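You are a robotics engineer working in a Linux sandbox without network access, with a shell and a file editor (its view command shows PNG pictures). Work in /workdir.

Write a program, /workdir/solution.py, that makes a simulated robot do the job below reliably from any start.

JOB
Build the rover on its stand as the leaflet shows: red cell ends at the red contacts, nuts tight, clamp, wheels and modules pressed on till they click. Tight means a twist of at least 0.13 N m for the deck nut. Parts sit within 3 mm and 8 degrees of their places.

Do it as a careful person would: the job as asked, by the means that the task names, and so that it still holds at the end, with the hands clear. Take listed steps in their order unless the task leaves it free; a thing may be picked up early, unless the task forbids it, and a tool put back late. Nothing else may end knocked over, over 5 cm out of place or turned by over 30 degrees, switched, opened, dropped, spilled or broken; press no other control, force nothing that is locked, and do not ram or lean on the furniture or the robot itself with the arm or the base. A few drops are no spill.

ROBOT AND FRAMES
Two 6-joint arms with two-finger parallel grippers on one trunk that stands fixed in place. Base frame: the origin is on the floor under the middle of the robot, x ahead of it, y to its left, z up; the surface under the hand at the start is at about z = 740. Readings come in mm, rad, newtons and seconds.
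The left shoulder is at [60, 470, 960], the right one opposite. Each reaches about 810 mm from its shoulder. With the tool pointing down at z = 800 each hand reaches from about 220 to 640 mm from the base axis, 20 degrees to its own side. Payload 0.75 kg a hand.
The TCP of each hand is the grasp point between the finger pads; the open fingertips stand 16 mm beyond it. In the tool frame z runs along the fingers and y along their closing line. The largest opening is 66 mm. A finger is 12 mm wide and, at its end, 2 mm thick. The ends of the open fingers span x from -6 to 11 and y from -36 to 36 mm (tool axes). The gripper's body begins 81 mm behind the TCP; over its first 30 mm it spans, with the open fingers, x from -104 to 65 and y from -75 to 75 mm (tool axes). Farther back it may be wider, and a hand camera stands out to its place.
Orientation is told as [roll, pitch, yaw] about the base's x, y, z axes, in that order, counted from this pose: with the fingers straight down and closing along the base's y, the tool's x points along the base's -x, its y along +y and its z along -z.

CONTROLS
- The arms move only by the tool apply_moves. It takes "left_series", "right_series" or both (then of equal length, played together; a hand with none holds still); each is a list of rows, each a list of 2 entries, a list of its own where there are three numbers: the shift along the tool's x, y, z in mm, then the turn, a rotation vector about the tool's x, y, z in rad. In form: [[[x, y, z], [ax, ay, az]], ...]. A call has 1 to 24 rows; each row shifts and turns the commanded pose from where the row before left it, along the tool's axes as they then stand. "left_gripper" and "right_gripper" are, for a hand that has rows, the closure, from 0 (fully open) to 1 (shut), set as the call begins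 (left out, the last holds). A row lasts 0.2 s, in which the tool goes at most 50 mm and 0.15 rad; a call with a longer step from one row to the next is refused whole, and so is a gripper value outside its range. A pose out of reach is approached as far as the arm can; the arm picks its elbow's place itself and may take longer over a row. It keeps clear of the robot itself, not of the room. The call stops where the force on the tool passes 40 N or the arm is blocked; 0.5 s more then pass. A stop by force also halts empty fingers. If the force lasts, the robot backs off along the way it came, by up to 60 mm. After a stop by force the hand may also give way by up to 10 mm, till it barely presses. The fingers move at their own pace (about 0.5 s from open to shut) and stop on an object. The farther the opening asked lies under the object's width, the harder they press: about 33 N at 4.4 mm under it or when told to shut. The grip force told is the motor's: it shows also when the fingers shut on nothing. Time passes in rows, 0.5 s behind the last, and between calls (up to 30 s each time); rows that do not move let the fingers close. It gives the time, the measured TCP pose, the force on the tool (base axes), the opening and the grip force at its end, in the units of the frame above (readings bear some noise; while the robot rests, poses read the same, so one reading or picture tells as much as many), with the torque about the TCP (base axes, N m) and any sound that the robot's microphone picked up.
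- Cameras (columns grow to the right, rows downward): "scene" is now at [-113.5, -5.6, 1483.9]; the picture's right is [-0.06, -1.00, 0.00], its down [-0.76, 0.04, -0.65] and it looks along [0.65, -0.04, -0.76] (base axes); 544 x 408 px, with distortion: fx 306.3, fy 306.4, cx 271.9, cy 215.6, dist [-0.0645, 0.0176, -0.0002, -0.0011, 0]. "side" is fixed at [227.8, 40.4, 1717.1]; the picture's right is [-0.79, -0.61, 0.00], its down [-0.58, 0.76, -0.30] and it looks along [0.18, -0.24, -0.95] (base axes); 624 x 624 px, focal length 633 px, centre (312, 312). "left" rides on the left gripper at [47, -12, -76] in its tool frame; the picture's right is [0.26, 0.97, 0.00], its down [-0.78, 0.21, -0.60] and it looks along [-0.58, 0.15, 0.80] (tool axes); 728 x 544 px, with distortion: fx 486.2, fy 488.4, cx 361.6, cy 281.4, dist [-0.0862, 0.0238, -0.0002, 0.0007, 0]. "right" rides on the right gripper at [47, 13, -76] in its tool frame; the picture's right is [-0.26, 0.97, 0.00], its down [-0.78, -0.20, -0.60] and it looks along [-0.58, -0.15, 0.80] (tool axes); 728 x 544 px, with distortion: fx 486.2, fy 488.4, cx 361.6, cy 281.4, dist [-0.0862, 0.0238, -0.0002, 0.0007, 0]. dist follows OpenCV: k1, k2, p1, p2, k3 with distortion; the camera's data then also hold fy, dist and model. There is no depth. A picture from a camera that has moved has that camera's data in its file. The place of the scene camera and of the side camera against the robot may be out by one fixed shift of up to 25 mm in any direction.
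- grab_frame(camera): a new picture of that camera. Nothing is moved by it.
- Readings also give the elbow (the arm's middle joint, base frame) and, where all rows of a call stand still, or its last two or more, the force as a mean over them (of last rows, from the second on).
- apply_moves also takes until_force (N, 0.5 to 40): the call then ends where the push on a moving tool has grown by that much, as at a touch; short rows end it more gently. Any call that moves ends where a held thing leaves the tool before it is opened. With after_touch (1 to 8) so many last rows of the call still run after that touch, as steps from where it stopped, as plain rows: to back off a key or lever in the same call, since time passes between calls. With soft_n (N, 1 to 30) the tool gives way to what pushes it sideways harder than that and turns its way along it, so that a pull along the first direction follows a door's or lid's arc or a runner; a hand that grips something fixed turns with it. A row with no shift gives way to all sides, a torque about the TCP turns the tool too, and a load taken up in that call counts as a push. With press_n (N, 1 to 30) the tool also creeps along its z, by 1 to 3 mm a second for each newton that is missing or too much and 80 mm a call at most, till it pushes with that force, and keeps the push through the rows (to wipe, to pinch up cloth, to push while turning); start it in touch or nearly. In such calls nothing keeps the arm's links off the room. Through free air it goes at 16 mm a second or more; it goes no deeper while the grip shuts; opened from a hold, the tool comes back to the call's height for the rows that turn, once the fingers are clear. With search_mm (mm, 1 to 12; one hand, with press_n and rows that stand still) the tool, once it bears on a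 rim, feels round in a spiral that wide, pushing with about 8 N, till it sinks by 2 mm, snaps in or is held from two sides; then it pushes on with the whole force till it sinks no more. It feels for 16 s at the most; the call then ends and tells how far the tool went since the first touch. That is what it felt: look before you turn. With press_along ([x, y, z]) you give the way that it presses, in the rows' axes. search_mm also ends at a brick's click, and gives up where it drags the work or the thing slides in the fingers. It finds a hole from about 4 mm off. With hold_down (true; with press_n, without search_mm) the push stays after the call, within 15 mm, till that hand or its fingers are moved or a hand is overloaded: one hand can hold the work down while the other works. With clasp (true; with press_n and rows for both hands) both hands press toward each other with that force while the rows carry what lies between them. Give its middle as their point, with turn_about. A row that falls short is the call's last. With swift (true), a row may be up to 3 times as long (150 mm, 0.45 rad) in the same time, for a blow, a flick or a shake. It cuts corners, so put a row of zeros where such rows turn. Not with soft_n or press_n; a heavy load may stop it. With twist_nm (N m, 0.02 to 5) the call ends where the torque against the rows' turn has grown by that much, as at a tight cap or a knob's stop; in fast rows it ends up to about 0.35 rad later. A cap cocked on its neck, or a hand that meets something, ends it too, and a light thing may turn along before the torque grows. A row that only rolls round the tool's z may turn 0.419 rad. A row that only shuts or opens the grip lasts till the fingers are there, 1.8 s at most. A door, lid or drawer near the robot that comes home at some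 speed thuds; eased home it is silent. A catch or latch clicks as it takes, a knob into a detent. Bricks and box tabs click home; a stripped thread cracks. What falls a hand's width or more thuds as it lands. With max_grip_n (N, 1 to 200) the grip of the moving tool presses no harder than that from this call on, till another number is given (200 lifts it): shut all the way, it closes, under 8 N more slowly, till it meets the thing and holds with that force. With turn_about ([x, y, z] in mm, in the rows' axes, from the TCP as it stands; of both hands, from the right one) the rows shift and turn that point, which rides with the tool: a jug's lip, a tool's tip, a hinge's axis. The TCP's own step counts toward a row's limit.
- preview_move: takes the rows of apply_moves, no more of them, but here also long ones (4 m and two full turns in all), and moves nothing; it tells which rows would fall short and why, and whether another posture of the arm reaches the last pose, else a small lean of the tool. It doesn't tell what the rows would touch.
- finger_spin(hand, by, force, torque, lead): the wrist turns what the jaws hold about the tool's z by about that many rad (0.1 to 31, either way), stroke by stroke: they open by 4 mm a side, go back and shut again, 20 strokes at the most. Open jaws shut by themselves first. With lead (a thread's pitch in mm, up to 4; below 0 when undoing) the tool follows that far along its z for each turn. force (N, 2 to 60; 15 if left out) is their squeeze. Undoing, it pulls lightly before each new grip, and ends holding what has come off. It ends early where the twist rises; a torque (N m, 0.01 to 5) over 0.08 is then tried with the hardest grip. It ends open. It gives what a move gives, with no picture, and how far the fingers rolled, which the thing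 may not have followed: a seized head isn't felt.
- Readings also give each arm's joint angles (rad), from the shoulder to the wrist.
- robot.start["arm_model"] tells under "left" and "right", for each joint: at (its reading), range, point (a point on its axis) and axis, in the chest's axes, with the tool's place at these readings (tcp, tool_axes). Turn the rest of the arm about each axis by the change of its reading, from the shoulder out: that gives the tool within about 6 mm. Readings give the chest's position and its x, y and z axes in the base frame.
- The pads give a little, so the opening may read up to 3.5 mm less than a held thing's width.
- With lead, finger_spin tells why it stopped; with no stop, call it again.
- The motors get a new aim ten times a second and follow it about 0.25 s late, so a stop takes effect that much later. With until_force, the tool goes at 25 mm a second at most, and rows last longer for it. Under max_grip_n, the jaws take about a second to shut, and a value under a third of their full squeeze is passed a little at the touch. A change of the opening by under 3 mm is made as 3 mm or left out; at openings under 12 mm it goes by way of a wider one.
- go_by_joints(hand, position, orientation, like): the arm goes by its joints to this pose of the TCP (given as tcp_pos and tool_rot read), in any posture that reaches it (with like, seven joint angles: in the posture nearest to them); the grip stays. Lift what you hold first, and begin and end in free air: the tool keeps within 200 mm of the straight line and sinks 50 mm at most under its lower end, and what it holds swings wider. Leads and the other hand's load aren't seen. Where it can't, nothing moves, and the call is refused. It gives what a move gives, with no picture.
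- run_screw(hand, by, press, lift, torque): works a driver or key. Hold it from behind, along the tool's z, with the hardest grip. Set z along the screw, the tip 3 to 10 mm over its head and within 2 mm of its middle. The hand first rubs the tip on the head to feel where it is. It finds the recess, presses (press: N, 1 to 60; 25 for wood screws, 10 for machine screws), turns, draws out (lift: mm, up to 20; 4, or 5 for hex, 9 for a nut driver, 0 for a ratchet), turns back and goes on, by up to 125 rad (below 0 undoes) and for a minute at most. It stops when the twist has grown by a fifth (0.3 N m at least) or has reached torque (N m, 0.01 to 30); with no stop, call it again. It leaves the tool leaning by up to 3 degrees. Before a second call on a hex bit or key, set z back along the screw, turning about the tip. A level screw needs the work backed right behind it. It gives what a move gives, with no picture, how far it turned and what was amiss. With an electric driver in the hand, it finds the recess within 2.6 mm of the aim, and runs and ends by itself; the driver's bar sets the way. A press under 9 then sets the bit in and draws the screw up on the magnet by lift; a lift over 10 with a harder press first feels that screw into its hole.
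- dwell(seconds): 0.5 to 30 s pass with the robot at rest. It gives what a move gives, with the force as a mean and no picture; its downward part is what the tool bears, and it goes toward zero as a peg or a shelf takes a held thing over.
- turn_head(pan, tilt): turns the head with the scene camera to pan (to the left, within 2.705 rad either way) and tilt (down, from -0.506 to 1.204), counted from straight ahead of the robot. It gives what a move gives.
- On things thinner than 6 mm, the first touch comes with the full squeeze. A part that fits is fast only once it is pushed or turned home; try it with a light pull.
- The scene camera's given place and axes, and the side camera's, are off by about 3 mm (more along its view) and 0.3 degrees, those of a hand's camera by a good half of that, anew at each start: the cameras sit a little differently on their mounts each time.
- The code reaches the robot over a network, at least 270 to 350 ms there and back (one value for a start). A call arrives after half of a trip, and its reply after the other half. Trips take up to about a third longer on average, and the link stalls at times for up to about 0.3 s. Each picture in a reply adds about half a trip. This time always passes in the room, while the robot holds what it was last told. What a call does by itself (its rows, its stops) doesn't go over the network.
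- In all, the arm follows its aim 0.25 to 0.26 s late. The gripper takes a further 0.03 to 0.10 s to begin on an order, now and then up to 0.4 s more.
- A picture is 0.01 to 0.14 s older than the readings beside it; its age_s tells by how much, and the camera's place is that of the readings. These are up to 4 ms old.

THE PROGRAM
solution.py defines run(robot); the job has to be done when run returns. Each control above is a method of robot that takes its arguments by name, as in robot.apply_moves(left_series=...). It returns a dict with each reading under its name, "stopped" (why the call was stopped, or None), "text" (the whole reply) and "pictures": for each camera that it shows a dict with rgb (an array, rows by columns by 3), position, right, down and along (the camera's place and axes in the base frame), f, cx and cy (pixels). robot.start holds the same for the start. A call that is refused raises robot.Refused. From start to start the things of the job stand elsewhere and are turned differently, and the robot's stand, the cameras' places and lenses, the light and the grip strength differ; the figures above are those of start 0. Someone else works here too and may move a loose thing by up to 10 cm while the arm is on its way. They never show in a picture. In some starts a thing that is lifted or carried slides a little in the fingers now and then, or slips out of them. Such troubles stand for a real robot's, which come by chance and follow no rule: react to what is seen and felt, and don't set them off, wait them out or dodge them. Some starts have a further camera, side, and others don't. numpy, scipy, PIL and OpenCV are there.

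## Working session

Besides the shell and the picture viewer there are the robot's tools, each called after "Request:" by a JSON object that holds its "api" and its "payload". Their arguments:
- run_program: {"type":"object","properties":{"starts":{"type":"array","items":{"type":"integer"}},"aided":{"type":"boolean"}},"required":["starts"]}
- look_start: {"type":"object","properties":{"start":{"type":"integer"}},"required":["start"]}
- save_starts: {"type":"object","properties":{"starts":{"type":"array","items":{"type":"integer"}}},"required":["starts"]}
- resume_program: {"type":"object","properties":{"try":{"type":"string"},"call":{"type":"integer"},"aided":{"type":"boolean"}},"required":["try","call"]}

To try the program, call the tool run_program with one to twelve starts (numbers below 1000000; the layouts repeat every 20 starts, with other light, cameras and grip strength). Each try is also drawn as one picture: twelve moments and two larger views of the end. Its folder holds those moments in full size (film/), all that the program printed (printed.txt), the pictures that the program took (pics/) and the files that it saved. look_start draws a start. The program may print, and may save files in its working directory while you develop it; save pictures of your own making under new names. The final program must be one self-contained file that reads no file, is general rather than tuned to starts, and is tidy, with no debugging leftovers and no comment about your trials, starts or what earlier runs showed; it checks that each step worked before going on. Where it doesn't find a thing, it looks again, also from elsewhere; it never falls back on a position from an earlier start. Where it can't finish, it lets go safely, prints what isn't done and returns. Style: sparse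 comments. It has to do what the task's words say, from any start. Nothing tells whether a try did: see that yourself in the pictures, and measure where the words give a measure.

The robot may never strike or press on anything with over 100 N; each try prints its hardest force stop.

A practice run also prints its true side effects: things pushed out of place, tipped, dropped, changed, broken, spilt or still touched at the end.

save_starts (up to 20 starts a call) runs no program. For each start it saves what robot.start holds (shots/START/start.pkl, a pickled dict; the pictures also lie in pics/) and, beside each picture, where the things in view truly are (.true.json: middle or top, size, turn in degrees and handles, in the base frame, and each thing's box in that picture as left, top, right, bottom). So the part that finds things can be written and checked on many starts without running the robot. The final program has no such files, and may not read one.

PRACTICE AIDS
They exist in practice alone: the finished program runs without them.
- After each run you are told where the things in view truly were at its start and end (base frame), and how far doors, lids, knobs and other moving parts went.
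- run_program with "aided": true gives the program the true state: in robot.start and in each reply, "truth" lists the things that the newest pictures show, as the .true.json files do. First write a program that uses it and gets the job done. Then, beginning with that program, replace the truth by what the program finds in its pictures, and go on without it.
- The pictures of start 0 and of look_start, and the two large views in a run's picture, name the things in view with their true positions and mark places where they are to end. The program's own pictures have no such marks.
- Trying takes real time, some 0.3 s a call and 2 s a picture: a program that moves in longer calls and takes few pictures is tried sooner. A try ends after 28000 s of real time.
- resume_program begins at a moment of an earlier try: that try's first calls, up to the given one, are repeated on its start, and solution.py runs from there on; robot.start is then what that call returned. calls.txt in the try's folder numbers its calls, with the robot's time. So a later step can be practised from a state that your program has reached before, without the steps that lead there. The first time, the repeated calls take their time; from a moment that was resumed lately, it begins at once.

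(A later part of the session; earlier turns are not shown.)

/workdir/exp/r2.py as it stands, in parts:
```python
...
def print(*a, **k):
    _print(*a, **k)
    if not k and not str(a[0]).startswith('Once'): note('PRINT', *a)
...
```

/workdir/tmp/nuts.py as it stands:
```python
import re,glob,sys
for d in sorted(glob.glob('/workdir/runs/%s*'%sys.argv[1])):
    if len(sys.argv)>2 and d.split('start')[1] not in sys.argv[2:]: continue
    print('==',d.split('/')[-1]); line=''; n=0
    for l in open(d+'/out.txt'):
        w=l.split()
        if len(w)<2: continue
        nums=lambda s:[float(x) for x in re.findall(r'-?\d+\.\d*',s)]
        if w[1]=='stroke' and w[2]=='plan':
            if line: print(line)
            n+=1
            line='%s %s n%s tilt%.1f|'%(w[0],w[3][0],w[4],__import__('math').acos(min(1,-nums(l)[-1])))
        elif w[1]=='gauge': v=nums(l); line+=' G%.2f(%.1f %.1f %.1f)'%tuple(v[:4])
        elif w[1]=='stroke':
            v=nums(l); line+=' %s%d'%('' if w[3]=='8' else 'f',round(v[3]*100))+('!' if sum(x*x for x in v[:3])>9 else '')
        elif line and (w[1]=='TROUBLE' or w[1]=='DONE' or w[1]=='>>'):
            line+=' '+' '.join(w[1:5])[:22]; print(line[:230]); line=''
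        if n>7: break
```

Request:
{"api": "run_program", "payload": {"starts": [711,716,706,703,702,705,712,714,715,717,718,719], "aided": true}}

```text
start 711: the program ran to its end; ended at 3498 s after 1818 calls; force stops 0; side effects: none; picture: runs/042_start711/film.png
truly, at the start (base frame, mm): gear motor middle [396.0, 159.0, 759.0], turned 167.0 degrees; rover cell middle [476.0, 160.0, 757.0], turned 8.0 degrees; gear motor middle [396.0, -139.0, 759.0], turned 13.0 degrees; rover cell middle [516.0, 160.0, 757.0], turned -172.0 degrees; deck spacer middle [499.0, -204.0, 765.0], turned -108.0 degrees; deck spacer middle [461.0, -399.0, 757.0], turned 30.0 degrees; deck spacer middle [516.0, -265.0, 765.0], turned -38.0 degrees; deck spacer middle [434.0, -254.0, 765.0], turned -9.0 degrees; rover deck middle [433.0, 285.0, 772.0], turned -90.0 degrees; rover wheel middle [322.0, 152.0, 774.0], turned 69.0 degrees; rover wheel middle [322.0, -132.0, 774.0], turned 113.0 degrees; motor clamp middle [494.0, -131.0, 753.0], turned 127.0 degrees; deck nut middle [362.0, -200.0, 754.0], turned -90.0 degrees; deck nut middle [313.0, -379.0, 746.0], turned 177.0 degrees; deck nut middle [280.0, -203.0, 754.0], turned 119.0 degrees; deck nut middle [295.0, -310.0, 754.0], turned -5.0 degrees
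truly, at the end (base frame, mm): gear motor middle [430.0, 57.0, 783.0], turned 90.0 degrees; rover cell middle [381.0, 8.0, 781.0], turned 170.0 degrees; gear motor middle [429.0, -43.0, 783.0], turned 89.0 degrees; rover cell middle [345.0, 8.0, 781.0], turned 180.0 degrees; deck spacer middle [474.0, -27.0, 789.0], turned -68.0 degrees; deck spacer middle [329.0, 52.0, 789.0], turned 159.0 degrees; deck spacer middle [329.0, -36.0, 789.0], turned 23.0 degrees; deck spacer middle [474.0, 41.0, 789.0], turned -173.0 degrees; rover deck middle [401.0, 8.0, 818.0], turned -90.0 degrees; rover wheel middle [446.0, 73.0, 783.0], turned 91.0 degrees; rover wheel middle [445.0, -59.0, 783.0], turned 108.0 degrees; motor clamp middle [446.0, 7.0, 799.0], turned 89.0 degrees; deck nut middle [474.0, -27.0, 815.0], turned -47.0 degrees; deck nut middle [329.0, 52.0, 815.0], turned -113.0 degrees; deck nut middle [475.0, 41.0, 815.0], turned -62.0 degrees; deck nut middle [328.0, -36.0, 815.0], turned 102.0 degrees
Once more: no grasp was found for the clamp.
Once more: no grasp was found for the clamp.
The rover is built.

start 716: the program ran to its end; ended at 3109 s after 1645 calls; force stops 0; side effects: none; picture: runs/042_start716/film.png
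truly, at the start (base frame, mm): gear motor middle [446.0, 159.0, 759.0], turned 167.0 degrees; rover cell middle [526.0, 160.0, 757.0], turned 5.0 degrees; gear motor middle [446.0, -139.0, 759.0], turned 13.0 degrees; rover cell middle [566.0, 160.0, 757.0], turned -175.0 degrees; deck spacer middle [502.0, -230.0, 765.0], turned -48.0 degrees; deck spacer middle [535.0, -245.0, 765.0], turned 0.0 degrees; deck spacer middle [571.0, -267.0, 765.0], turned 164.0 degrees; deck spacer middle [469.0, -389.0, 757.0], turned 7.0 degrees; rover deck middle [483.0, 285.0, 772.0], turned -90.0 degrees; rover wheel middle [372.0, 152.0, 774.0], turned 66.0 degrees; rover wheel middle [372.0, -132.0, 774.0], turned 116.0 degrees; motor clamp middle [560.0, -155.0, 753.0], turned -90.0 degrees; deck nut middle [412.0, -200.0, 754.0], turned -90.0 degrees; deck nut middle [414.0, -282.0, 754.0], turned 145.0 degrees; deck nut middle [362.0, -186.0, 754.0], turned -136.0 degrees; deck nut middle [349.0, -267.0, 754.0], turned 1.0 degrees
truly, at the end (base frame, mm): gear motor middle [481.0, 58.0, 783.0], turned 90.0 degrees; rover cell middle [431.0, 9.0, 781.0], turned 0.0 degrees; gear motor middle [480.0, -41.0, 783.0], turned 89.0 degrees; rover cell middle [395.0, 10.0, 781.0], turned 180.0 degrees; deck spacer middle [525.0, -26.0, 789.0], turned -12.0 degrees; deck spacer middle [525.0, 42.0, 789.0], turned -55.0 degrees; deck spacer middle [379.0, -35.0, 789.0], turned -142.0 degrees; deck spacer middle [380.0, 53.0, 789.0], turned 142.0 degrees; rover deck middle [452.0, 9.0, 818.0], turned -91.0 degrees; rover wheel middle [497.0, 74.0, 783.0], turned 75.0 degrees; rover wheel middle [496.0, -58.0, 783.0], turned 133.0 degrees; motor clamp middle [496.0, 8.0,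 799.0], turned -90.0 degrees; deck nut middle [525.0, -26.0, 815.0], turned -35.0 degrees; deck nut middle [380.0, 53.0, 815.0], turned 79.0 degrees; deck nut middle [526.0, 42.0, 815.0], turned 53.0 degrees; deck nut middle [379.0, -35.0, 815.0], turned 10.0 degrees
Once more: no grasp was found for the cell.
Once more: no grasp was found for the cell.
The rover is built.

start 706: the program ran to its end; ended at 3312 s after 1737 calls; force stops 0; side effects: none; picture: runs/042_start706/film.png
truly, at the start (base frame, mm): gear motor middle [496.0, 59.0, 759.0], turned 167.0 degrees; rover cell middle [576.0, 60.0, 757.0], turned 11.0 degrees; gear motor middle [496.0, -239.0, 759.0], turned 13.0 degrees; rover cell middle [616.0, 60.0, 757.0], turned -169.0 degrees; deck spacer middle [593.0, -367.0, 765.0], turned -63.0 degrees; deck spacer middle [494.0, -358.0, 765.0], turned -5.0 degrees; deck spacer middle [520.0, -305.0, 765.0], turned -90.0 degrees; deck spacer middle [465.0, -504.0, 757.0], turned -91.0 degrees; rover deck middle [533.0, 185.0, 772.0], turned -90.0 degrees; rover wheel middle [422.0, 52.0, 774.0], turned 76.0 degrees; rover wheel middle [422.0, -232.0, 774.0], turned 105.0 degrees; motor clamp middle [531.0, -178.0, 753.0], turned -10.0 degrees; deck nut middle [462.0, -300.0, 754.0], turned -90.0 degrees; deck nut middle [462.0, -350.0, 754.0], turned -90.0 degrees; deck nut middle [391.0, -294.0, 754.0], turned -173.0 degrees; deck nut middle [401.0, -362.0, 754.0], turned -2.0 degrees
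truly, at the end (base frame, mm): gear motor middle [532.0, -40.0, 783.0], turned 90.0 degrees; rover cell middle [483.0, -90.0, 781.0], turned -180.0 degrees; gear motor middle [532.0, -140.0, 783.0], turned 90.0 degrees; rover cell middle [447.0, -90.0, 781.0], turned 180.0 degrees; deck spacer middle [577.0, -56.0, 789.0], turned -99.0 degrees; deck spacer middle [431.0, -133.0, 789.0], turned -17.0 degrees; deck spacer middle [577.0, -124.0, 789.0], turned 142.0 degrees; deck spacer middle [432.0, -45.0, 789.0], turned -60.0 degrees; rover deck middle [504.0, -91.0, 818.0], turned -90.0 degrees; rover wheel middle [548.0, -24.0, 783.0], turned 177.0 degrees; rover wheel middle [548.0, -156.0, 783.0], turned 104.0 degrees; motor clamp middle [548.0, -90.0, 799.0], turned 90.0 degrees; deck nut middle [577.0, -124.0, 815.0], turned 148.0 degrees; deck nut middle [431.0, -134.0, 815.0], turned 107.0 degrees; deck nut middle [577.0, -56.0, 815.0], turned -79.0 degrees; deck nut middle [431.0, -46.0, 815.0], turned -126.0 degrees
Once more: no grasp was found for the cell.
Once more: no grasp was found for the cell.
The rover is built.

start 703: the program ran to its end; ended at 595 s after 352 calls; force stops 4, the hardest at 50 N; side effects: none; picture: runs/042_start703/film.png
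truly, at the start (base frame, mm): gear motor middle [396.0, 209.0, 759.0], turned 167.0 degrees; rover cell middle [476.0, 210.0, 757.0], turned 9.0 degrees; gear motor middle [396.0, -89.0, 759.0], turned 13.0 degrees; rover cell middle [516.0, 210.0, 757.0], turned -171.0 degrees; deck spacer middle [523.0, -176.0, 765.0], turned -88.0 degrees; deck spacer middle [374.0, -288.0, 765.0], turned -16.0 degrees; deck spacer middle [420.0, -155.0, 765.0], turned -90.0 degrees; deck spacer middle [398.0, -322.0, 757.0], turned -61.0 degrees; rover deck middle [433.0, 335.0, 772.0], turned -90.0 degrees; rover wheel middle [322.0, 202.0, 774.0], turned 73.0 degrees; rover wheel middle [322.0, -82.0, 774.0], turned 109.0 degrees; motor clamp middle [541.0, 17.0, 753.0], turned 85.0 degrees; deck nut middle [362.0, -150.0, 754.0], turned -90.0 degrees; deck nut middle [392.0, -221.0, 754.0], turned -97.0 degrees; deck nut middle [314.0, -150.0, 754.0], turned -90.0 degrees; deck nut middle [314.0, -200.0, 754.0], turned -90.0 degrees
truly, at the end (base frame, mm): gear motor middle [383.0, 103.0, 783.0], turned 168.0 degrees; rover cell middle [422.0, 204.0, 757.0], turned 180.0 degrees; gear motor middle [383.0, 5.0, 783.0], turned 12.0 degrees; rover cell middle [462.0, 204.0, 757.0], turned 0.0 degrees; deck spacer middle [481.0, -180.0, 765.0], turned -86.0 degrees; deck spacer middle [324.0, -289.0, 765.0], turned -18.0 degrees; deck spacer middle [364.0, -161.0, 765.0], turned -89.0 degrees; deck spacer middle [398.0, -322.0, 757.0], turned -61.0 degrees; rover deck middle [388.0, 329.0, 772.0], turned -90.0 degrees; rover wheel middle [267.0, 197.0, 774.0], turned 68.0 degrees; rover wheel middle [266.0, -87.0, 774.0], turned 114.0 degrees; motor clamp middle [536.0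, 26.0, 747.0], turned 87.0 degrees; deck nut middle [311.0, -156.0, 754.0], turned -91.0 degrees; deck nut middle [343.0, -226.0, 754.0], turned -96.0 degrees; deck nut middle [262.0, -155.0, 754.0], turned -89.0 degrees; deck nut middle [263.0, -205.0, 754.0], turned -89.0 degrees
Once more: no grasp was found for the clamp.
Once more: no grasp was found for the clamp.
Once more: no grasp was found for the clamp.
Once more: no grasp was found for the clamp.
Once more: no grasp was found for the clamp.
Once more: no grasp was found for the clamp.
Once more: no grasp was found for the clamp.
Once more: no grasp was found for the clamp.
Once more: no grasp was found for the clamp.
Once more: no grasp was found for the clamp.
Once more: no grasp was found for the clamp.
Once more: no grasp was found for the clamp.
Giving up: the clamp could not be fitted.
Once more: stopped in row 3 (left hand): the force on the tool passed its limit at 50 N (the readings are from after the stop); the commanded pose is now the measured one.
Once more: stopped in row 3 (left hand): the force on the tool passed its limit at 46 N (the readings are from after the stop); the commanded pose is now the measured one.
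Once more: stopped in row 3 (left hand): the force on the tool passed its limit at 47 N (the readings are from after the stop); the commanded pose is now the measured one.
Once more: stopped in row 3 (left hand): the force on the tool passed its limit at 48 N (the readings are from after the stop); the commanded pose is now the measured one.
Not fitted: clamp, wheel, wheel, cell, cell, spacer, spacer, spacer, spacer, deck, nut, nut, nut, nut, controller, driver, sounder, range sensor.

start 702: the program ran to its end; ended at 3142 s after 1590 calls; force stops 0; side effects: none; picture: runs/042_start702/film.png
truly, at the start (base frame, mm): gear motor middle [496.0, 59.0, 759.0], turned 167.0 degrees; rover cell middle [576.0, 60.0, 757.0], turned 3.0 degrees; gear motor middle [496.0, -239.0, 759.0], turned 13.0 degrees; rover cell middle [616.0, 60.0, 757.0], turned -177.0 degrees; deck spacer middle [628.0, -350.0, 765.0], turned -63.0 degrees; deck spacer middle [380.0, -396.0, 765.0], turned 78.0 degrees; deck spacer middle [378.0, -354.0, 765.0], turned -105.0 degrees; deck spacer middle [428.0, -395.0, 765.0], turned 165.0 degrees; rover deck middle [533.0, 185.0, 772.0], turned -90.0 degrees; rover wheel middle [422.0, 52.0, 774.0], turned 84.0 degrees; rover wheel middle [422.0, -232.0, 774.0], turned 96.0 degrees; motor clamp middle [597.0, -195.0, 753.0], turned 178.0 degrees; deck nut middle [548.0, -308.0, 754.0], turned 12.0 degrees; deck nut middle [467.0, -374.0, 754.0], turned 101.0 degrees; deck nut middle [414.0, -300.0, 754.0], turned -90.0 degrees; deck nut middle [414.0, -350.0, 754.0], turned -90.0 degrees
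truly, at the end (base frame, mm): gear motor middle [540.0, -41.0, 783.0], turned 90.0 degrees; rover cell middle [491.0, -90.0, 781.0], turned 179.0 degrees; gear motor middle [539.0, -140.0, 783.0], turned 89.0 degrees; rover cell middle [455.0, -89.0, 781.0], turned 0.0 degrees; deck spacer middle [584.0, -124.0, 789.0], turned -108.0 degrees; deck spacer middle [438.0, -46.0, 789.0], turned -149.0 degrees; deck spacer middle [584.0, -56.0, 789.0], turned 177.0 degrees; deck spacer middle [438.0, -134.0, 789.0], turned -100.0 degrees; rover deck middle [511.0, -90.0, 818.0], turned -91.0 degrees; rover wheel middle [556.0, -25.0, 783.0], turned 177.0 degrees; rover wheel middle [555.0, -156.0, 783.0], turned 112.0 degrees; motor clamp middle [555.0, -90.0, 799.0], turned -91.0 degrees; deck nut middle [584.0, -125.0, 815.0], turned -59.0 degrees; deck nut middle [439.0, -46.0, 815.0], turned -98.0 degrees; deck nut middle [585.0, -57.0, 815.0], turned 134.0 degrees; deck nut middle [438.0, -134.0, 815.0], turned -161.0 degrees
Once more: no grasp was found for the motor.
The rover is built.

start 705: the program ran to its end; ended at 3046 s after 1576 calls; force stops 0; side effects: none; picture: runs/042_start705/film.png
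truly, at the start (base frame, mm): gear motor middle [446.0, 109.0, 759.0], turned 167.0 degrees; rover cell middle [526.0, 110.0, 757.0], turned 24.0 degrees; gear motor middle [446.0, -189.0, 759.0], turned 12.0 degrees; rover cell middle [566.0, 110.0, 757.0], turned -156.0 degrees; deck spacer middle [349.0, -282.0, 765.0], turned 175.0 degrees; deck spacer middle [471.0, -382.0, 765.0], turned -39.0 degrees; deck spacer middle [408.0, -284.0, 765.0], turned 150.0 degrees; deck spacer middle [355.0, -419.0, 757.0], turned 131.0 degrees; rover deck middle [483.0, 235.0, 772.0], turned -90.0 degrees; rover wheel middle [372.0, 102.0, 774.0], turned 84.0 degrees; rover wheel middle [372.0, -182.0, 774.0], turned 97.0 degrees; motor clamp middle [560.0, -205.0, 753.0], turned -90.0 degrees; deck nut middle [465.0, -272.0, 754.0], turned -178.0 degrees; deck nut middle [450.0, -333.0, 754.0], turned 65.0 degrees; deck nut middle [364.0, -250.0, 754.0], turned -90.0 degrees; deck nut middle [342.0, -368.0, 754.0], turned 21.0 degrees
truly, at the end (base frame, mm): rover cell middle [441.0, -39.0, 781.0], turned 179.0 degrees; gear motor middle [488.0, -89.0, 783.0], turned 89.0 degrees; rover cell middle [404.0, -38.0, 781.0], turned -1.0 degrees; deck spacer middle [535.0, -6.0, 789.0], turned -125.0 degrees; deck spacer middle [388.0, -83.0, 789.0], turned 52.0 degrees; deck spacer middle [534.0, -74.0, 789.0], turned -140.0 degrees; deck spacer middle [389.0, 5.0, 789.0], turned 70.0 degrees; rover deck middle [460.0, -40.0, 818.0], turned -91.0 degrees; rover wheel middle [506.0, 26.0, 783.0], turned 57.0 degrees; rover wheel middle [504.0, -106.0, 783.0], turned 92.0 degrees; motor clamp middle [505.0, -40.0, 799.0], turned -91.0 degrees; deck nut middle [534.0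, -74.0, 815.0], turned 101.0 degrees; deck nut middle [388.0, -82.0, 815.0], turned 25.0 degrees; deck nut middle [534.0, -6.0, 815.0], turned 89.0 degrees; deck nut middle [389.0, 6.0, 815.0], turned -124.0 degrees; controller module middle [503.0, -40.0, 817.0], turned -91.0 degrees
Once more: no room round the clamp.
Once more: the fingers came off the nut.
Once more: the fingers came off the nut.
Once more: the fingers came off the nut.
Once more: the driver was not where it should be.
The rover is built.

start 712: the program ran to its end; ended at 2665 s after 1417 calls; force stops 0; side effects: none; picture: runs/042_start712/film.png
truly, at the start (base frame, mm): gear motor middle [446.0, 59.0, 759.0], turned 167.0 degrees; rover cell middle [526.0, 60.0, 757.0], turned 18.0 degrees; gear motor middle [446.0, -239.0, 759.0], turned 12.0 degrees; rover cell middle [566.0, 60.0, 757.0], turned -162.0 degrees; deck spacer middle [543.0, -285.0, 765.0], turned -22.0 degrees; deck spacer middle [434.0, -460.0, 757.0], turned 107.0 degrees; deck spacer middle [326.0, -320.0, 765.0], turned -90.0 degrees; deck spacer middle [507.0, -424.0, 765.0], turned 143.0 degrees; rover deck middle [483.0, 185.0, 772.0], turned -90.0 degrees; rover wheel middle [372.0, 52.0, 774.0], turned 81.0 degrees; rover wheel middle [372.0, -232.0, 774.0], turned 100.0 degrees; motor clamp middle [430.0, -175.0, 753.0], turned -6.0 degrees; deck nut middle [412.0, -300.0, 754.0], turned -90.0 degrees; deck nut middle [412.0, -350.0, 754.0], turned -90.0 degrees; deck nut middle [364.0, -300.0, 754.0], turned -90.0 degrees; deck nut middle [364.0, -387.0, 754.0], turned -91.0 degrees
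truly, at the end (base frame, mm): gear motor middle [489.0, -40.0, 783.0], turned 90.0 degrees; rover cell middle [440.0, -89.0, 781.0], turned -1.0 degrees; gear motor middle [488.0, -140.0, 783.0], turned 89.0 degrees; rover cell middle [404.0, -89.0, 781.0], turned -1.0 degrees; deck spacer middle [533.0, -125.0, 789.0], turned 8.0 degrees; deck spacer middle [388.0, -45.0, 789.0], turned -58.0 degrees; deck spacer middle [534.0, -56.0, 789.0], turned -31.0 degrees; deck spacer middle [387.0, -133.0, 789.0], turned 8.0 degrees; rover deck middle [460.0, -90.0, 818.0], turned -91.0 degrees; rover wheel middle [506.0, -24.0, 783.0], turned 177.0 degrees; rover wheel middle [504.0, -156.0, 783.0], turned 104.0 degrees; motor clamp middle [505.0, -90.0, 799.0], turned -91.0 degrees; deck nut middle [533.0, -124.0, 815.0], turned -29.0 degrees; deck nut middle [387.0, -133.0, 815.0], turned -94.0 degrees; deck nut middle [534.0, -56.0, 815.0], turned 77.0 degrees; deck nut middle [388.0, -45.0, 815.0], turned 1.0 degrees
Once more: the cell lay otherwise.
Once more: the cell lay otherwise.
The rover is built.

start 714: the program ran to its end; ended at 2863 s after 1474 calls; force stops 0; side effects: none; picture: runs/042_start714/film.png
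truly, at the start (base frame, mm): gear motor middle [446.0, 209.0, 759.0], turned 167.0 degrees; rover cell middle [526.0, 210.0, 757.0], turned 8.0 degrees; gear motor middle [446.0, -89.0, 759.0], turned 13.0 degrees; rover cell middle [566.0, 210.0, 757.0], turned -172.0 degrees; deck spacer middle [512.0, -155.0, 765.0], turned -90.0 degrees; deck spacer middle [387.0, -241.0, 765.0], turned -83.0 degrees; deck spacer middle [556.0, -202.0, 765.0], turned -157.0 degrees; deck spacer middle [432.0, -350.0, 757.0], turned 93.0 degrees; rover deck middle [483.0, 335.0, 772.0], turned -90.0 degrees; rover wheel middle [372.0, 202.0, 774.0], turned 74.0 degrees; rover wheel middle [372.0, -82.0, 774.0], turned 108.0 degrees; motor clamp middle [537.0, -65.0, 753.0], turned 110.0 degrees; deck nut middle [412.0, -150.0, 754.0], turned -90.0 degrees; deck nut middle [425.0, -268.0, 754.0], turned -170.0 degrees; deck nut middle [330.0, -152.0, 754.0], turned -13.0 degrees; deck nut middle [364.0, -200.0, 754.0], turned -90.0 degrees
truly, at the end (base frame, mm): gear motor middle [489.0, 110.0, 783.0], turned 90.0 degrees; rover cell middle [439.0, 61.0, 781.0], turned 180.0 degrees; gear motor middle [489.0, 11.0, 783.0], turned 89.0 degrees; rover cell middle [404.0, 61.0, 781.0], turned -1.0 degrees; deck spacer middle [534.0, 27.0, 789.0], turned -127.0 degrees; deck spacer middle [387.0, 18.0, 789.0], turned -9.0 degrees; deck spacer middle [534.0, 94.0, 789.0], turned 141.0 degrees; deck spacer middle [388.0, 105.0, 789.0], turned 112.0 degrees; rover deck middle [462.0, 60.0, 818.0], turned -90.0 degrees; rover wheel middle [505.0, 126.0, 783.0], turned 74.0 degrees; rover wheel middle [505.0, -5.0, 783.0], turned 6.0 degrees; motor clamp middle [505.0, 60.0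, 799.0], turned 90.0 degrees; deck nut middle [534.0, 26.0, 815.0], turned 120.0 degrees; deck nut middle [388.0, 105.0, 815.0], turned -62.0 degrees; deck nut middle [534.0, 94.0, 815.0], turned -85.0 degrees; deck nut middle [388.0, 17.0, 815.0], turned -143.0 degrees
Once more: stopped in row 5 (right hand): the held thing left the tool; the commanded pose is now the measured one.
Once more: the spacer was not where it should be.
The rover is built.

start 715: the program ran to its end; ended at 2774 s after 1356 calls; force stops 0; side effects: none; picture: runs/042_start715/film.png
truly, at the start (base frame, mm): gear motor middle [396.0, 109.0, 759.0], turned 167.0 degrees; rover cell middle [476.0, 110.0, 757.0], turned 0.0 degrees; gear motor middle [396.0, -189.0, 759.0], turned 13.0 degrees; rover cell middle [516.0, 110.0, 757.0], turned 180.0 degrees; deck spacer middle [510.0, -311.0, 765.0], turned 13.0 degrees; deck spacer middle [299.0, -354.0, 765.0], turned 105.0 degrees; deck spacer middle [440.0, -239.0, 765.0], turned 66.0 degrees; deck spacer middle [458.0, -351.0, 765.0], turned 144.0 degrees; rover deck middle [433.0, 235.0, 772.0], turned -90.0 degrees; rover wheel middle [322.0, 102.0, 774.0], turned 71.0 degrees; rover wheel middle [322.0, -182.0, 774.0], turned 109.0 degrees; motor clamp middle [532.0, -205.0, 753.0], turned 99.0 degrees; deck nut middle [362.0, -250.0, 754.0], turned -90.0 degrees; deck nut middle [396.0, -293.0, 754.0], turned -111.0 degrees; deck nut middle [305.0, -222.0, 754.0], turned -59.0 degrees; deck nut middle [303.0, -313.0, 754.0], turned 118.0 degrees
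truly, at the end (base frame, mm): gear motor middle [439.0, 10.0, 783.0], turned 90.0 degrees; rover cell middle [389.0, -39.0, 781.0], turned 179.0 degrees; gear motor middle [438.0, -89.0, 783.0], turned 89.0 degrees; rover cell middle [354.0, -38.0, 781.0], turned -1.0 degrees; deck spacer middle [484.0, -7.0, 789.0], turned 42.0 degrees; deck spacer middle [337.0, -83.0, 789.0], turned -71.0 degrees; deck spacer middle [484.0, -75.0, 789.0], turned -26.0 degrees; deck spacer middle [338.0, 5.0, 789.0], turned -67.0 degrees; rover deck middle [410.0, -40.0, 818.0], turned -91.0 degrees; rover wheel middle [455.0, 26.0, 783.0], turned 95.0 degrees; rover wheel middle [453.0, -106.0, 783.0], turned 102.0 degrees; motor clamp middle [454.0, -40.0, 799.0], turned -90.0 degrees; deck nut middle [483.0, -74.0, 815.0], turned 94.0 degrees; deck nut middle [337.0, -83.0, 815.0], turned -9.0 degrees; deck nut middle [484.0, -6.0, 815.0], turned 5.0 degrees; deck nut middle [338.0, 5.0, 815.0], turned 68.0 degrees
Once more: the driver was not where it should be.
The rover is built.

start 717: the program ran to its end; ended at 2715 s after 1405 calls; force stops 0; side effects: none; picture: runs/042_start717/film.png
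truly, at the start (base frame, mm): gear motor middle [446.0, 9.0, 759.0], turned 167.0 degrees; rover cell middle [526.0, 10.0, 757.0], turned 7.0 degrees; gear motor middle [446.0, -289.0, 759.0], turned 13.0 degrees; rover cell middle [566.0, 10.0, 757.0], turned -173.0 degrees; deck spacer middle [546.0, -414.0, 765.0], turned -121.0 degrees; deck spacer middle [375.0, -474.0, 765.0], turned -40.0 degrees; deck spacer middle [504.0, -374.0, 765.0], turned 51.0 degrees; deck spacer middle [428.0, -542.0, 757.0], turned 162.0 degrees; rover deck middle [483.0, 135.0, 772.0], turned -90.0 degrees; rover wheel middle [372.0, 2.0, 774.0], turned 74.0 degrees; rover wheel middle [372.0, -282.0, 774.0], turned 108.0 degrees; motor clamp middle [548.0, -270.0, 753.0], turned 17.0 degrees; deck nut middle [412.0, -350.0, 754.0], turned -90.0 degrees; deck nut middle [445.0, -404.0, 754.0], turned -23.0 degrees; deck nut middle [341.0, -350.0, 754.0], turned -13.0 degrees; deck nut middle [333.0, -440.0, 754.0], turned -109.0 degrees
truly, at the end (base frame, mm): gear motor middle [489.0, -90.0, 783.0], turned 90.0 degrees; rover cell middle [440.0, -139.0, 781.0], turned 179.0 degrees; gear motor middle [488.0, -189.0, 783.0], turned 89.0 degrees; rover cell middle [404.0, -139.0, 781.0], turned -1.0 degrees; deck spacer middle [535.0, -107.0, 789.0], turned -77.0 degrees; deck spacer middle [388.0, -183.0, 789.0], turned -72.0 degrees; deck spacer middle [534.0, -175.0, 789.0], turned 64.0 degrees; deck spacer middle [389.0, -94.0, 789.0], turned 43.0 degrees; rover deck middle [461.0, -140.0, 818.0], turned -91.0 degrees; rover wheel middle [506.0, -74.0, 783.0], turned 177.0 degrees; rover wheel middle [504.0, -206.0, 783.0], turned 98.0 degrees; motor clamp middle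 [505.0, -140.0, 799.0], turned 89.0 degrees; deck nut middle [534.0, -174.0, 815.0], turned 101.0 degrees; deck nut middle [535.0, -106.0, 815.0], turned 43.0 degrees; deck nut middle [388.0, -183.0, 815.0], turned -87.0 degrees; deck nut middle [389.0, -95.0, 815.0], turned 62.0 degrees
Once more: no grasp was found for the motor.
The rover is built.

start 718: the program ran to its end; ended at 3463 s after 1825 calls; force stops 0; side effects: none; picture: runs/042_start718/film.png
truly, at the start (base frame, mm): gear motor middle [546.0, 159.0, 759.0], turned 167.0 degrees; rover cell middle [626.0, 160.0, 757.0], turned 13.0 degrees; gear motor middle [546.0, -139.0, 759.0], turned 13.0 degrees; rover cell middle [666.0, 160.0, 757.0], turned -167.0 degrees; deck spacer middle [549.0, -204.0, 765.0], turned 166.0 degrees; deck spacer middle [509.0, -303.0, 765.0], turned 92.0 degrees; deck spacer middle [584.0, -180.0, 765.0], turned 8.0 degrees; deck spacer middle [532.0, -366.0, 746.0], turned -180.0 degrees; rover deck middle [583.0, 285.0, 772.0], turned -90.0 degrees; rover wheel middle [472.0, 152.0, 774.0], turned 78.0 degrees; rover wheel middle [472.0, -132.0, 774.0], turned 103.0 degrees; motor clamp middle [669.0, -122.0, 753.0], turned 103.0 degrees; deck nut middle [512.0, -200.0, 754.0], turned -90.0 degrees; deck nut middle [512.0, -250.0, 754.0], turned -90.0 degrees; deck nut middle [464.0, -200.0, 754.0], turned -90.0 degrees; deck nut middle [464.0, -250.0, 754.0], turned -90.0 degrees
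truly, at the end (base frame, mm): gear motor middle [557.0, 65.0, 783.0], turned 90.0 degrees; rover cell middle [508.0, 16.0, 781.0], turned -180.0 degrees; gear motor middle [558.0, -34.0, 783.0], turned 90.0 degrees; rover cell middle [473.0, 16.0, 781.0], turned -180.0 degrees; deck spacer middle [602.0, 49.0, 789.0], turned -87.0 degrees; deck spacer middle [456.0, -29.0, 789.0], turned 143.0 degrees; deck spacer middle [602.0, -19.0, 789.0], turned -57.0 degrees; deck spacer middle [456.0, 59.0, 789.0], turned -142.0 degrees; rover deck middle [529.0, 15.0, 818.0], turned -90.0 degrees; rover wheel middle [573.0, 81.0, 783.0], turned 102.0 degrees; rover wheel middle [574.0, -50.0, 783.0], turned 72.0 degrees; motor clamp middle [573.0, 15.0, 799.0], turned 90.0 degrees; deck nut middle [602.0, -19.0, 815.0], turned 123.0 degrees; deck nut middle [456.0, 59.0, 815.0], turned -49.0 degrees; deck nut middle [602.0, 49.0, 815.0], turned 96.0 degrees; deck nut middle [456.0, -29.0, 815.0], turned 60.0 degrees
Once more: stopped in row 4 (left hand): the held thing left the tool; the commanded pose is now the measured one.
The rover is built.

start 719: the program ran to its end; ended at 2840 s after 1449 calls; force stops 0; side effects: none; picture: runs/042_start719/film.png
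truly, at the start (base frame, mm): gear motor middle [446.0, 109.0, 759.0], turned 167.0 degrees; rover cell middle [526.0, 110.0, 757.0], turned 9.0 degrees; gear motor middle [446.0, -189.0, 759.0], turned 13.0 degrees; rover cell middle [566.0, 110.0, 757.0], turned -171.0 degrees; deck spacer middle [563.0, -345.0, 765.0], turned 55.0 degrees; deck spacer middle [419.0, -397.0, 757.0], turned 45.0 degrees; deck spacer middle [575.0, -297.0, 765.0], turned -31.0 degrees; deck spacer middle [479.0, -443.0, 757.0], turned -158.0 degrees; rover deck middle [483.0, 235.0, 772.0], turned -90.0 degrees; rover wheel middle [372.0, 102.0, 774.0], turned 67.0 degrees; rover wheel middle [372.0, -182.0, 774.0], turned 116.0 degrees; motor clamp middle [530.0, -180.0, 753.0], turned -70.0 degrees; deck nut middle [435.0, -248.0, 754.0], turned 3.0 degrees; deck nut middle [470.0, -398.0, 750.0], turned -12.0 degrees; deck nut middle [375.0, -247.0, 754.0], turned -15.0 degrees; deck nut middle [379.0, -399.0, 748.0], turned 78.0 degrees
truly, at the end (base frame, mm): gear motor middle [490.0, 9.0, 783.0], turned 90.0 degrees; rover cell middle [440.0, -40.0, 781.0], turned 180.0 degrees; gear motor middle [489.0, -89.0, 783.0], turned 90.0 degrees; rover cell middle [404.0, -39.0, 781.0], turned 0.0 degrees; deck spacer middle [535.0, -6.0, 789.0], turned 26.0 degrees; deck spacer middle [388.0, -84.0, 789.0], turned 120.0 degrees; deck spacer middle [534.0, -74.0, 789.0], turned 15.0 degrees; deck spacer middle [389.0, 4.0, 789.0], turned 52.0 degrees; rover deck middle [461.0, -41.0, 818.0], turned -90.0 degrees; rover wheel middle [506.0, 25.0, 783.0], turned 65.0 degrees; rover wheel middle [505.0, -105.0, 783.0], turned 92.0 degrees; motor clamp middle [505.0, -40.0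, 799.0], turned -91.0 degrees; deck nut middle [534.0, -74.0, 815.0], turned -79.0 degrees; deck nut middle [389.0, 4.0, 815.0], turned 34.0 degrees; deck nut middle [535.0, -6.0, 815.0], turned -174.0 degrees; deck nut middle [388.0, -84.0, 815.0], turned 86.0 degrees
Once more: the spacer lay otherwise.
Once more: stopped in row 4 (left hand): the held thing left the tool; the commanded pose is now the measured one.
The rover is built.
```

```bash
cd /workdir; cat > tmp/f2.py <<'E'
import re,glob,sys,math
nums=lambda s:[float(x) for x in re.findall(r'-?\d+\.\d*',s)]
for d in sorted(sum([glob.glob('/workdir/runs/%s*'%a) for a in sys.argv[1:]],[])):
    k=9;line=''
    for l in open(d+'/out.txt'):
        w=l.split()
        if len(w)<3: continue
        if w[1]=='stroke' and w[2]=='plan':
            tilt=math.acos(min(1,-nums(l)[-1])); line='%s %s %s t%.1f n%s'%(d[-3:],w[0],w[3][0],tilt,w[4]); k=0; P=[]
        elif k<2 and w[1]=='closed': C=nums(l)
        elif k<2 and w[1]=='pressed': P.append(nums(l))
        elif k<2 and w[1]=='stroke':
            v=nums(l)
            if P: line+=' | c%4.1f n%d xy%.1f z%4.1f..%4.1f F%.1f e%4.1f'%(C[2],len(P),max(math.hypot(*p[:2]) for p in P),min(p[2] for p in P),max(p[2] for p in P),max(p[3] for p in P),v[2])
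            k+=1; P=[]
            if k==2 and (tilt>.25 or '-a' in sys.argv): print(line)
E
python3 tmp/f2.py 042 -a
```

```text
702 617 r t0.4 n18 | c 0.7 n17 xy1.0 z-0.9..-0.3 F2.0 e-0.1 | c 3.2 n18 xy1.4 z-1.6.. 1.8 F3.8 e 1.6
702 820 r t0.7 n15 | c 0.2 n14 xy1.0 z-0.6.. 0.1 F2.0 e-0.3 | c 0.0 n14 xy0.8 z-0.7..-0.1 F2.0 e-0.4
702 1038 r t0.0 n52 | c-0.2 n20 xy1.0 z-1.4..-0.3 F2.0 e-1.1 | c 1.2 n20 xy0.4 z-0.4.. 0.3 F2.0 e 0.6
702 1216 r t0.0 n52 | c-2.0 n20 xy1.6 z-4.6..-0.3 F2.0 e-4.9 | c 0.6 n20 xy1.4 z-0.7..-0.1 F2.0 e 0.2
705 574 r t0.5 n21 | c-0.2 n20 xy0.7 z-0.6..-0.0 F2.0 e-0.2 | c 0.8 n20 xy1.3 z-0.9..-0.0 F2.0 e-0.2
705 795 r t0.7 n16 | c-1.9 n15 xy1.0 z-1.1..-0.1 F2.0 e-2.9 | c-4.3 n15 xy1.5 z-1.3..-0.6 F2.0 e-5.7
705 852 r t0.7 n16 | c 1.7 n15 xy1.0 z-2.0..-1.3 F2.0 e 0.1
705 1036 r t0.0 n52 | c-2.2 n20 xy1.2 z-1.6..-0.1 F2.0 e-3.6 | c 0.7 n20 xy0.9 z-1.0.. 0.0 F2.0 e-0.2
705 1214 l t0.0 n52 | c 2.0 n21 xy1.2 z-0.3.. 1.0 F3.0 e 1.7 | c 0.1 n20 xy0.7 z-1.2.. 0.2 F2.0 e-1.0
706 744 r t0.2 n27 | c-0.4 n20 xy1.4 z-5.5..-3.9 F2.0 e-3.2 | c-1.2 n20 xy0.6 z-1.2..-0.2 F2.0 e-2.3
706 947 r t0.5 n18 | c 0.6 n17 xy1.3 z-0.9..-0.2 F2.0 e-0.5 | c 2.9 n17 xy2.1 z-2.0.. 0.4 F2.0 e 0.2
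706 1129 r t0.0 n52 | c-1.9 n20 xy0.7 z-1.4..-0.0 F2.0 e-3.7 | c-0.7 n20 xy1.0 z-1.0..-0.2 F2.0 e-1.6
706 1296 r t0.0 n52 | c 0.2 n20 xy0.7 z-0.3.. 0.1 F2.0 e-0.1 | c-0.1 n20 xy0.6 z-0.6..-0.0 F2.0 e-0.7
711 777 r t0.0 n53 | c-1.4 n20 xy2.2 z-4.4..-0.1 F2.0 e-5.0 | c 0.0 n20 xy1.3 z-2.5..-0.1 F2.0 e-2.4
711 983 l t0.0 n53 | c 2.5 n20 xy1.5 z-1.0..-0.6 F2.0 e 1.3 | c 0.3 n20 xy2.2 z-0.6..-0.1 F2.0 e-0.2
711 1170 r t0.0 n52 | c-1.6 n20 xy0.9 z-0.6..-0.1 F2.0 e-1.9 | c 0.7 n20 xy0.9 z-1.2..-0.3 F2.0 e-0.6
711 1340 l t0.0 n53 | c 0.3 n20 xy1.8 z-0.9..-0.1 F2.0 e-0.7 | c 0.1 n20 xy1.4 z-1.1..-0.2 F2.0 e-0.9
712 561 r t0.3 n28 | c 0.6 n20 xy1.4 z-0.9..-0.0 F2.0 e-0.1 | c-0.8 n20 xy0.8 z-1.1..-0.1 F2.0 e-1.6
712 747 r t0.5 n20 | c 0.0 n19 xy1.2 z-0.7..-0.1 F2.0 e-0.8 | c-3.7 n19 xy1.2 z-0.9..-0.1 F2.0 e-4.6
712 919 r t0.0 n52 | c 0.8 n20 xy1.4 z-0.4.. 0.1 F2.0 e-0.1 | c 0.9 n20 xy1.2 z-0.5..-0.1 F2.0 e 0.5
712 1090 r t0.0 n52 | c-0.3 n20 xy0.7 z-0.5.. 0.0 F2.0 e-0.7 | c 0.8 n20 xy0.5 z-0.4.. 0.1 F2.0 e 0.4
714 617 l t0.6 n17 | c 1.6 n16 xy1.5 z-1.0..-0.1 F2.0 e 1.8 | c-0.6 n16 xy1.2 z-0.4.. 0.1 F2.0 e-0.3
714 822 l t0.3 n21 | c-3.4 n20 xy1.2 z-0.5..-0.2 F2.0 e-4.0 | c-2.9 n20 xy0.9 z-1.0..-0.1 F2.0 e-3.8
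714 993 l t0.0 n53 | c-2.1 n20 xy1.2 z-0.7.. 0.1 F2.0 e-2.7 | c-2.0 n20 xy1.4 z-1.1..-0.3 F2.0 e-3.0
714 1173 l t0.0 n52 | c 0.9 n20 xy1.3 z-0.9..-0.1 F2.0 e-0.1 | c-0.7 n20 xy1.0 z-1.1.. 0.0 F2.0 e-1.6
715 512 r t0.0 n52 | c 0.9 n20 xy1.4 z-1.5..-0.0 F2.0 e-0.5 | c-3.5 n20 xy1.4 z-1.7..-0.3 F2.0 e-2.6
715 704 r t0.4 n18 | c-3.1 n17 xy1.1 z-0.7..-0.2 F2.0 e-3.8 | c-3.4 n17 xy1.1 z-1.1..-0.3 F2.0 e-4.4
715 865 r t0.0 n52 | c 0.1 n20 xy1.3 z-0.6..-0.0 F2.0 e-0.7 | c-1.0 n20 xy1.8 z-0.4.. 0.1 F2.0 e-1.0
715 1035 l t0.0 n52 | c-1.4 n20 xy1.6 z-1.4..-0.1 F2.0 e-2.5 | c-2.9 n20 xy0.8 z-0.7..-0.3 F2.0 e-3.1
716 668 r t0.3 n22 | c-2.0 n20 xy1.2 z-1.5..-0.1 F2.0 e-2.9 | c-1.2 n20 xy1.0 z-1.0..-0.0 F2.0 e-1.6
716 879 l t0.3 n25 | c 1.4 n20 xy2.1 z-1.0..-0.2 F2.0 e 2.1 | c 0.0 n20 xy2.6 z-0.9..-0.1 F2.0 e 2.1
716 1077 r t0.0 n52 | c 1.2 n20 xy1.0 z-0.6..-0.1 F2.0 e 0.5 | c 0.2 n20 xy1.3 z-0.5..-0.1 F2.0 e-0.3
716 1256 l t0.0 n52 | c 0.2 n20 xy1.3 z-0.6..-0.3 F2.0 e-0.2 | c 0.8 n20 xy1.1 z-0.4.. 0.0 F2.0 e 0.7
717 523 r t0.0 n52 | c 1.1 n20 xy1.2 z-0.4..-0.1 F2.0 e 0.8 | c 0.1 n20 xy1.3 z-0.4.. 0.5 F2.0 e-0.2
717 721 r t0.2 n24 | c 4.2 n20 xy1.1 z-3.7..-1.6 F2.0 e 1.2 | c-1.8 n20 xy0.9 z-1.1..-0.4 F2.0 e-1.2
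717 907 r t0.0 n52 | c-0.0 n20 xy0.7 z-0.4..-0.1 F2.0 e-0.5 | c-0.0 n20 xy0.8 z-0.5..-0.1 F2.0 e-0.5
717 1078 r t0.0 n52 | c 0.6 n20 xy0.6 z-0.5..-0.1 F2.0 e-0.0 | c 0.3 n20 xy1.1 z-0.5.. 0.0 F2.0 e-0.4
718 780 r t0.6 n18 | c 0.8 n17 xy0.9 z-1.1..-0.1 F2.0 e-0.3 | c 2.8 n17 xy0.5 z-1.6..-0.6 F2.0 e 1.1
718 1014 l t0.5 n18 | c 0.7 n17 xy2.2 z-0.9..-0.1 F2.0 e-0.0 | c-2.7 n17 xy1.7 z-0.7..-0.1 F2.0 e-3.1
718 1193 r t0.0 n52 | c 2.3 n22 xy1.6 z-0.5.. 0.7 F3.4 e 1.1 | c-2.0 n20 xy1.4 z-1.5..-0.0 F2.0 e-3.1
718 1371 l t0.0 n52 | c-0.8 n20 xy1.5 z-1.0.. 0.0 F2.0 e-1.4 | c 0.9 n20 xy1.1 z-0.3.. 0.2 F2.0 e 0.6
719 521 r t0.4 n19 | c 2.2 n18 xy1.3 z-0.8..-0.2 F2.0 e 1.2 | c 4.3 n18 xy1.9 z-0.7..-0.2 F2.0 e 3.8
719 691 r t0.7 n15 | c-1.9 n14 xy0.9 z-0.4..-0.1 F2.0 e-2.5 | c 0.6 n14 xy1.1 z-0.1.. 0.2 F2.0 e 0.3
719 917 r t0.0 n52 | c-0.7 n20 xy0.9 z-0.1.. 0.1 F2.0 e-0.9 | c 0.6 n20 xy0.4 z-0.5..-0.1 F2.0 e-0.0
719 1103 l t0.0 n52 | c-0.2 n20 xy0.7 z-1.1.. 0.0 F2.0 e-1.3 | c-0.7 n20 xy0.4 z-1.0.. 0.1 F2.0 e-1.7
```

```bash
cd /workdir && python3 tmp/nuts.py 042 705 718 719 702; grep -E "plan|hauled|TROUBLE|BALK|review" runs/042_start703/out.txt | cut -c1-200 | head -40
```

```text
== 042_start702
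617 r n18 tilt0.4| G0.51(0.3 -0.2 0.3) 3 7 -2 0 -4 -1 -3 2 0! -3 -2 0 -5 0 -3 0 -6 -1 -4 0 f-3 f-2 f8 f1 f26 f28! f16 f24 G0.51(1.4 -0.3 0.3) DONE nut
820 r n15 tilt0.7| G0.47(0.0 -0.2 0.2) -7 8 0 -7 -11 -7 -7 -11 -14 -9 -3 -8 -6 -10 2 -9 -9 -2 -2 -8 -7 -9 -9 -7 f2 f9 f18 f19 f21 f9 f14 f12 G0.50(-0.2 0.3 0.4) DONE nut
1038 r n52 tilt0.0| G0.48(-0.1 -0.2 0.3) 3 7 1 2 4 -2 8! f14! f29 f29 f31 f27 f29 f29 f26 G0.44(0.1 -0.0 0.4) DONE nut
1216 r n52 tilt0.0| G0.54(0.1 0.4 0.3) 4! 4 5 2 2 0 -1! f11 f25 f27 f22 f22 f23 f25 f20 G0.51(0.0 -0.1 0.5) DONE nut
== 042_start705
539 r n20 tilt0.4| G0.52(0.4 -0.1 0.3) 2! TROUBLE the fingers ca
574 r n21 tilt0.5| G0.51(0.1 0.0 0.1) 4 -2 0 1! 1 -3 -4 -2 -3 2 -3 0 -1 -6 -2 0 3 f8 f24 f22 f15 f21! f28! f21! f23 G0.51(1.2 0.9 0.5) DONE nut
759 r n16 tilt0.7| G0.49(0.1 -0.3 0.2) -2! TROUBLE the fingers ca
795 r n16 tilt0.7| G0.47(0.1 0.1 -0.1) -2! -6! TROUBLE the fingers ca
852 r n16 tilt0.7| G0.49(0.0 -0.1 -0.2) 1 -7 -4 -3 -4 -3 0 -3 4 -2 -2 -1 -12 -5 7 4 -7 -1 -6 -3 2 1 f11 f14 f16 f14 f13 f18 f21! f16 G0.45(0.0 0.0 0.3) DONE nut
1036 r n52 tilt0.0| G0.50(0.3 -0.1 0.5) -1! 3 0 7 3 0 6 f13 f25 f30 f21 f23! f28 f23 f22 G0.45(-0.1 -0.1 0.6) DONE nut
1214 l n52 tilt0.0| G0.54(0.3 -0.0 0.3) 0 7 -3 4 6 3 4 f19 f22 f13 f20 f16 f19 f16 f23 G0.51(-0.0 -0.0 0.4) DONE nut
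== 042_start718
780 r n18 tilt0.6| G0.50(1.4 -0.1 0.3) 9! 8 1 -7 -2 -3 -9 -4 2 0 2 5 -1 -3 5 -3 -3 -5 4! -12 f-7 f-5 f8! f8 f9! f13! f6! f8 f14 f22 f10! f18! f14! G0.50(-0.4 -0.3 0.5) DONE nut
1014 l n18 tilt0.5| G0.50(0.2 0.2 0.2) -6 3! -3 -2 -3 -4 -6 -7 0 -7 -1 1 -4 -1 2 -5 2 -2 -8 -6 f1 f0 f9 f27 f30 f23 f24 f23 G0.50(-0.2 -0.3 0.3) DONE nut
1193 r n52 tilt0.0| G0.50(0.1 0.3 0.3) 4 -1! 5! 2 0 5 11 f25 f27 f26 f26 f17 f23 f21 f18 G0.48(0.2 -0.1 0.6) DONE nut
1371 l n52 tilt0.0| G0.56(0.4 -0.0 0.2) 9 2 3 6 -2 3 5 f3 f19 f24 f27 f18 f24 f24 f18 G0.50(-0.0 -0.2 0.3) DONE nut
== 042_start719
521 r n19 tilt0.4| G0.54(0.3 0.1 0.1) 1 1! -3 -2 2 -1 -2 -1 4 -2 1 -1 -2 0 3 -1 -3 1 8 f12 f4 f8 f16 f20 f13 f19 f16! G0.52(0.5 1.4 0.5) DONE nut
691 r n15 tilt0.7| G0.45(-0.1 -0.4 0.1) -1! 1 -1 -9 -5 -4 -4 -7 -10 -9 -4 -4 -10 -8 -9 -7 -6 -11 -2 -9! -6 -2 -3 -1 f8 f15 f3 f15 f8 f12 f8 f4 f9 f6 f16 G0.46(-0.4 0.3 0.4) DONE nut
917 r n52 tilt0.0| G0.49(-0.1 0.2 0.2) 4 3 2 -1 9 4 3! f14 f24 f25 f22 f25 f26 f23 f25 G0.45(-0.1 0.1 0.4) DONE nut
1103 l n52 tilt0.0| G0.56(0.0 -0.0 0.3) 0 4 6 4 3 3 9 f23 f18 f17 f15 f6 f6 f14 f11 f11 f12 f19 f21 G0.51(-0.2 -0.1 0.3) DONE nut
 36 plan motor right True (np.float64(2.587825766699954), 0) 0.0 [ 0.5   0.   -0.87] [ 0.5  -0.   -0.87] [ 43.68 -40.23  35.1 ] [-22.36   0.    18.84]
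 39 review motor True 0.74 [ 0.05 -0.16 -0.01  0.   -0.   -0.01]
 41 review motor True 0.72 [ 0.03  0.06 -0.03  0.    0.   -0.  ]
 67 plan motor left True (np.float64(1.2272796654444251), 0) 0.0 [ 0.17  0.   -0.98] [ 0.17 -0.   -0.98] [44.18 40.03 35.1 ] [-17.51   0.   -19.73]
 72 review motor True 0.74 [ 0.06  0.06 -0.01  0.    0.    0.  ]
 74 review motor True 0.78 [-0.03  0.03  0.03 -0.    0.    0.  ]
102 BALK
104 TROUBLE no grasp was found for the clamp 
104 BALK
104 plan controller left True (np.float64(0.4425089559992389), 0) 0.0 [-0.15  0.11 -0.98] [-0.39  0.31 -0.87] [-97.  312.   13.5] [-7.86  0.    6.01]
107 review controller True 1.00 [ 0.04 -0.02 -0.06 -0.01  0.   -0.  ]
109 review controller True 0.97 [ 0.05 -0.01 -0.15 -0.01  0.   -0.  ]
127 review controller True 1.00 [-0.14  0.88 -0.1   0.01 -0.    0.  ]
127 plan driver left True (np.float64(0.37509015296254156), 0) 0.0 [-0.08  0.15 -0.98] [-0.08  0.15 -0.98] [-105.   224.    13.5] [-4.99  0.    8.28]
130 review driver True 0.92 [ 0.02 -0.08  0.07 -0.    0.    0.  ]
132 review driver True 0.97 [-0.01  0.    0.01 -0.   -0.    0.  ]
150 review driver True 1.04 [ 0.39  0.7   0.46 -0.    0.    0.  ]
186 hauled [ 25.63 -17.21   0.     0.     0.     0.01] [ 25.21 -17.03   0.     0.     0.     0.01]
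233 hauled [57.02  6.03  0.    0.    0.    0.  ] [56.32  6.07  0.    0.    0.    0.  ]
268 TROUBLE no grasp was found for the clamp 
268 plan clamp
272 TROUBLE no grasp was found for the clamp 
272 plan clamp
274 TROUBLE no grasp was found for the clamp 
274 plan clamp
276 TROUBLE no grasp was found for the clamp 
276 plan clamp
278 TROUBLE no grasp was found for the clamp 
278 plan clamp
280 TROUBLE no grasp was found for the clamp 
280 plan clamp
282 TROUBLE no grasp was found for the clamp 
282 plan clamp
284 TROUBLE no grasp was found for the clamp 
284 plan clamp
286 TROUBLE no grasp was found for the clamp 
286 plan clamp
288 TROUBLE no grasp was found for the clamp 
288 plan clamp
290 TROUBLE no grasp was found for the clamp 
```

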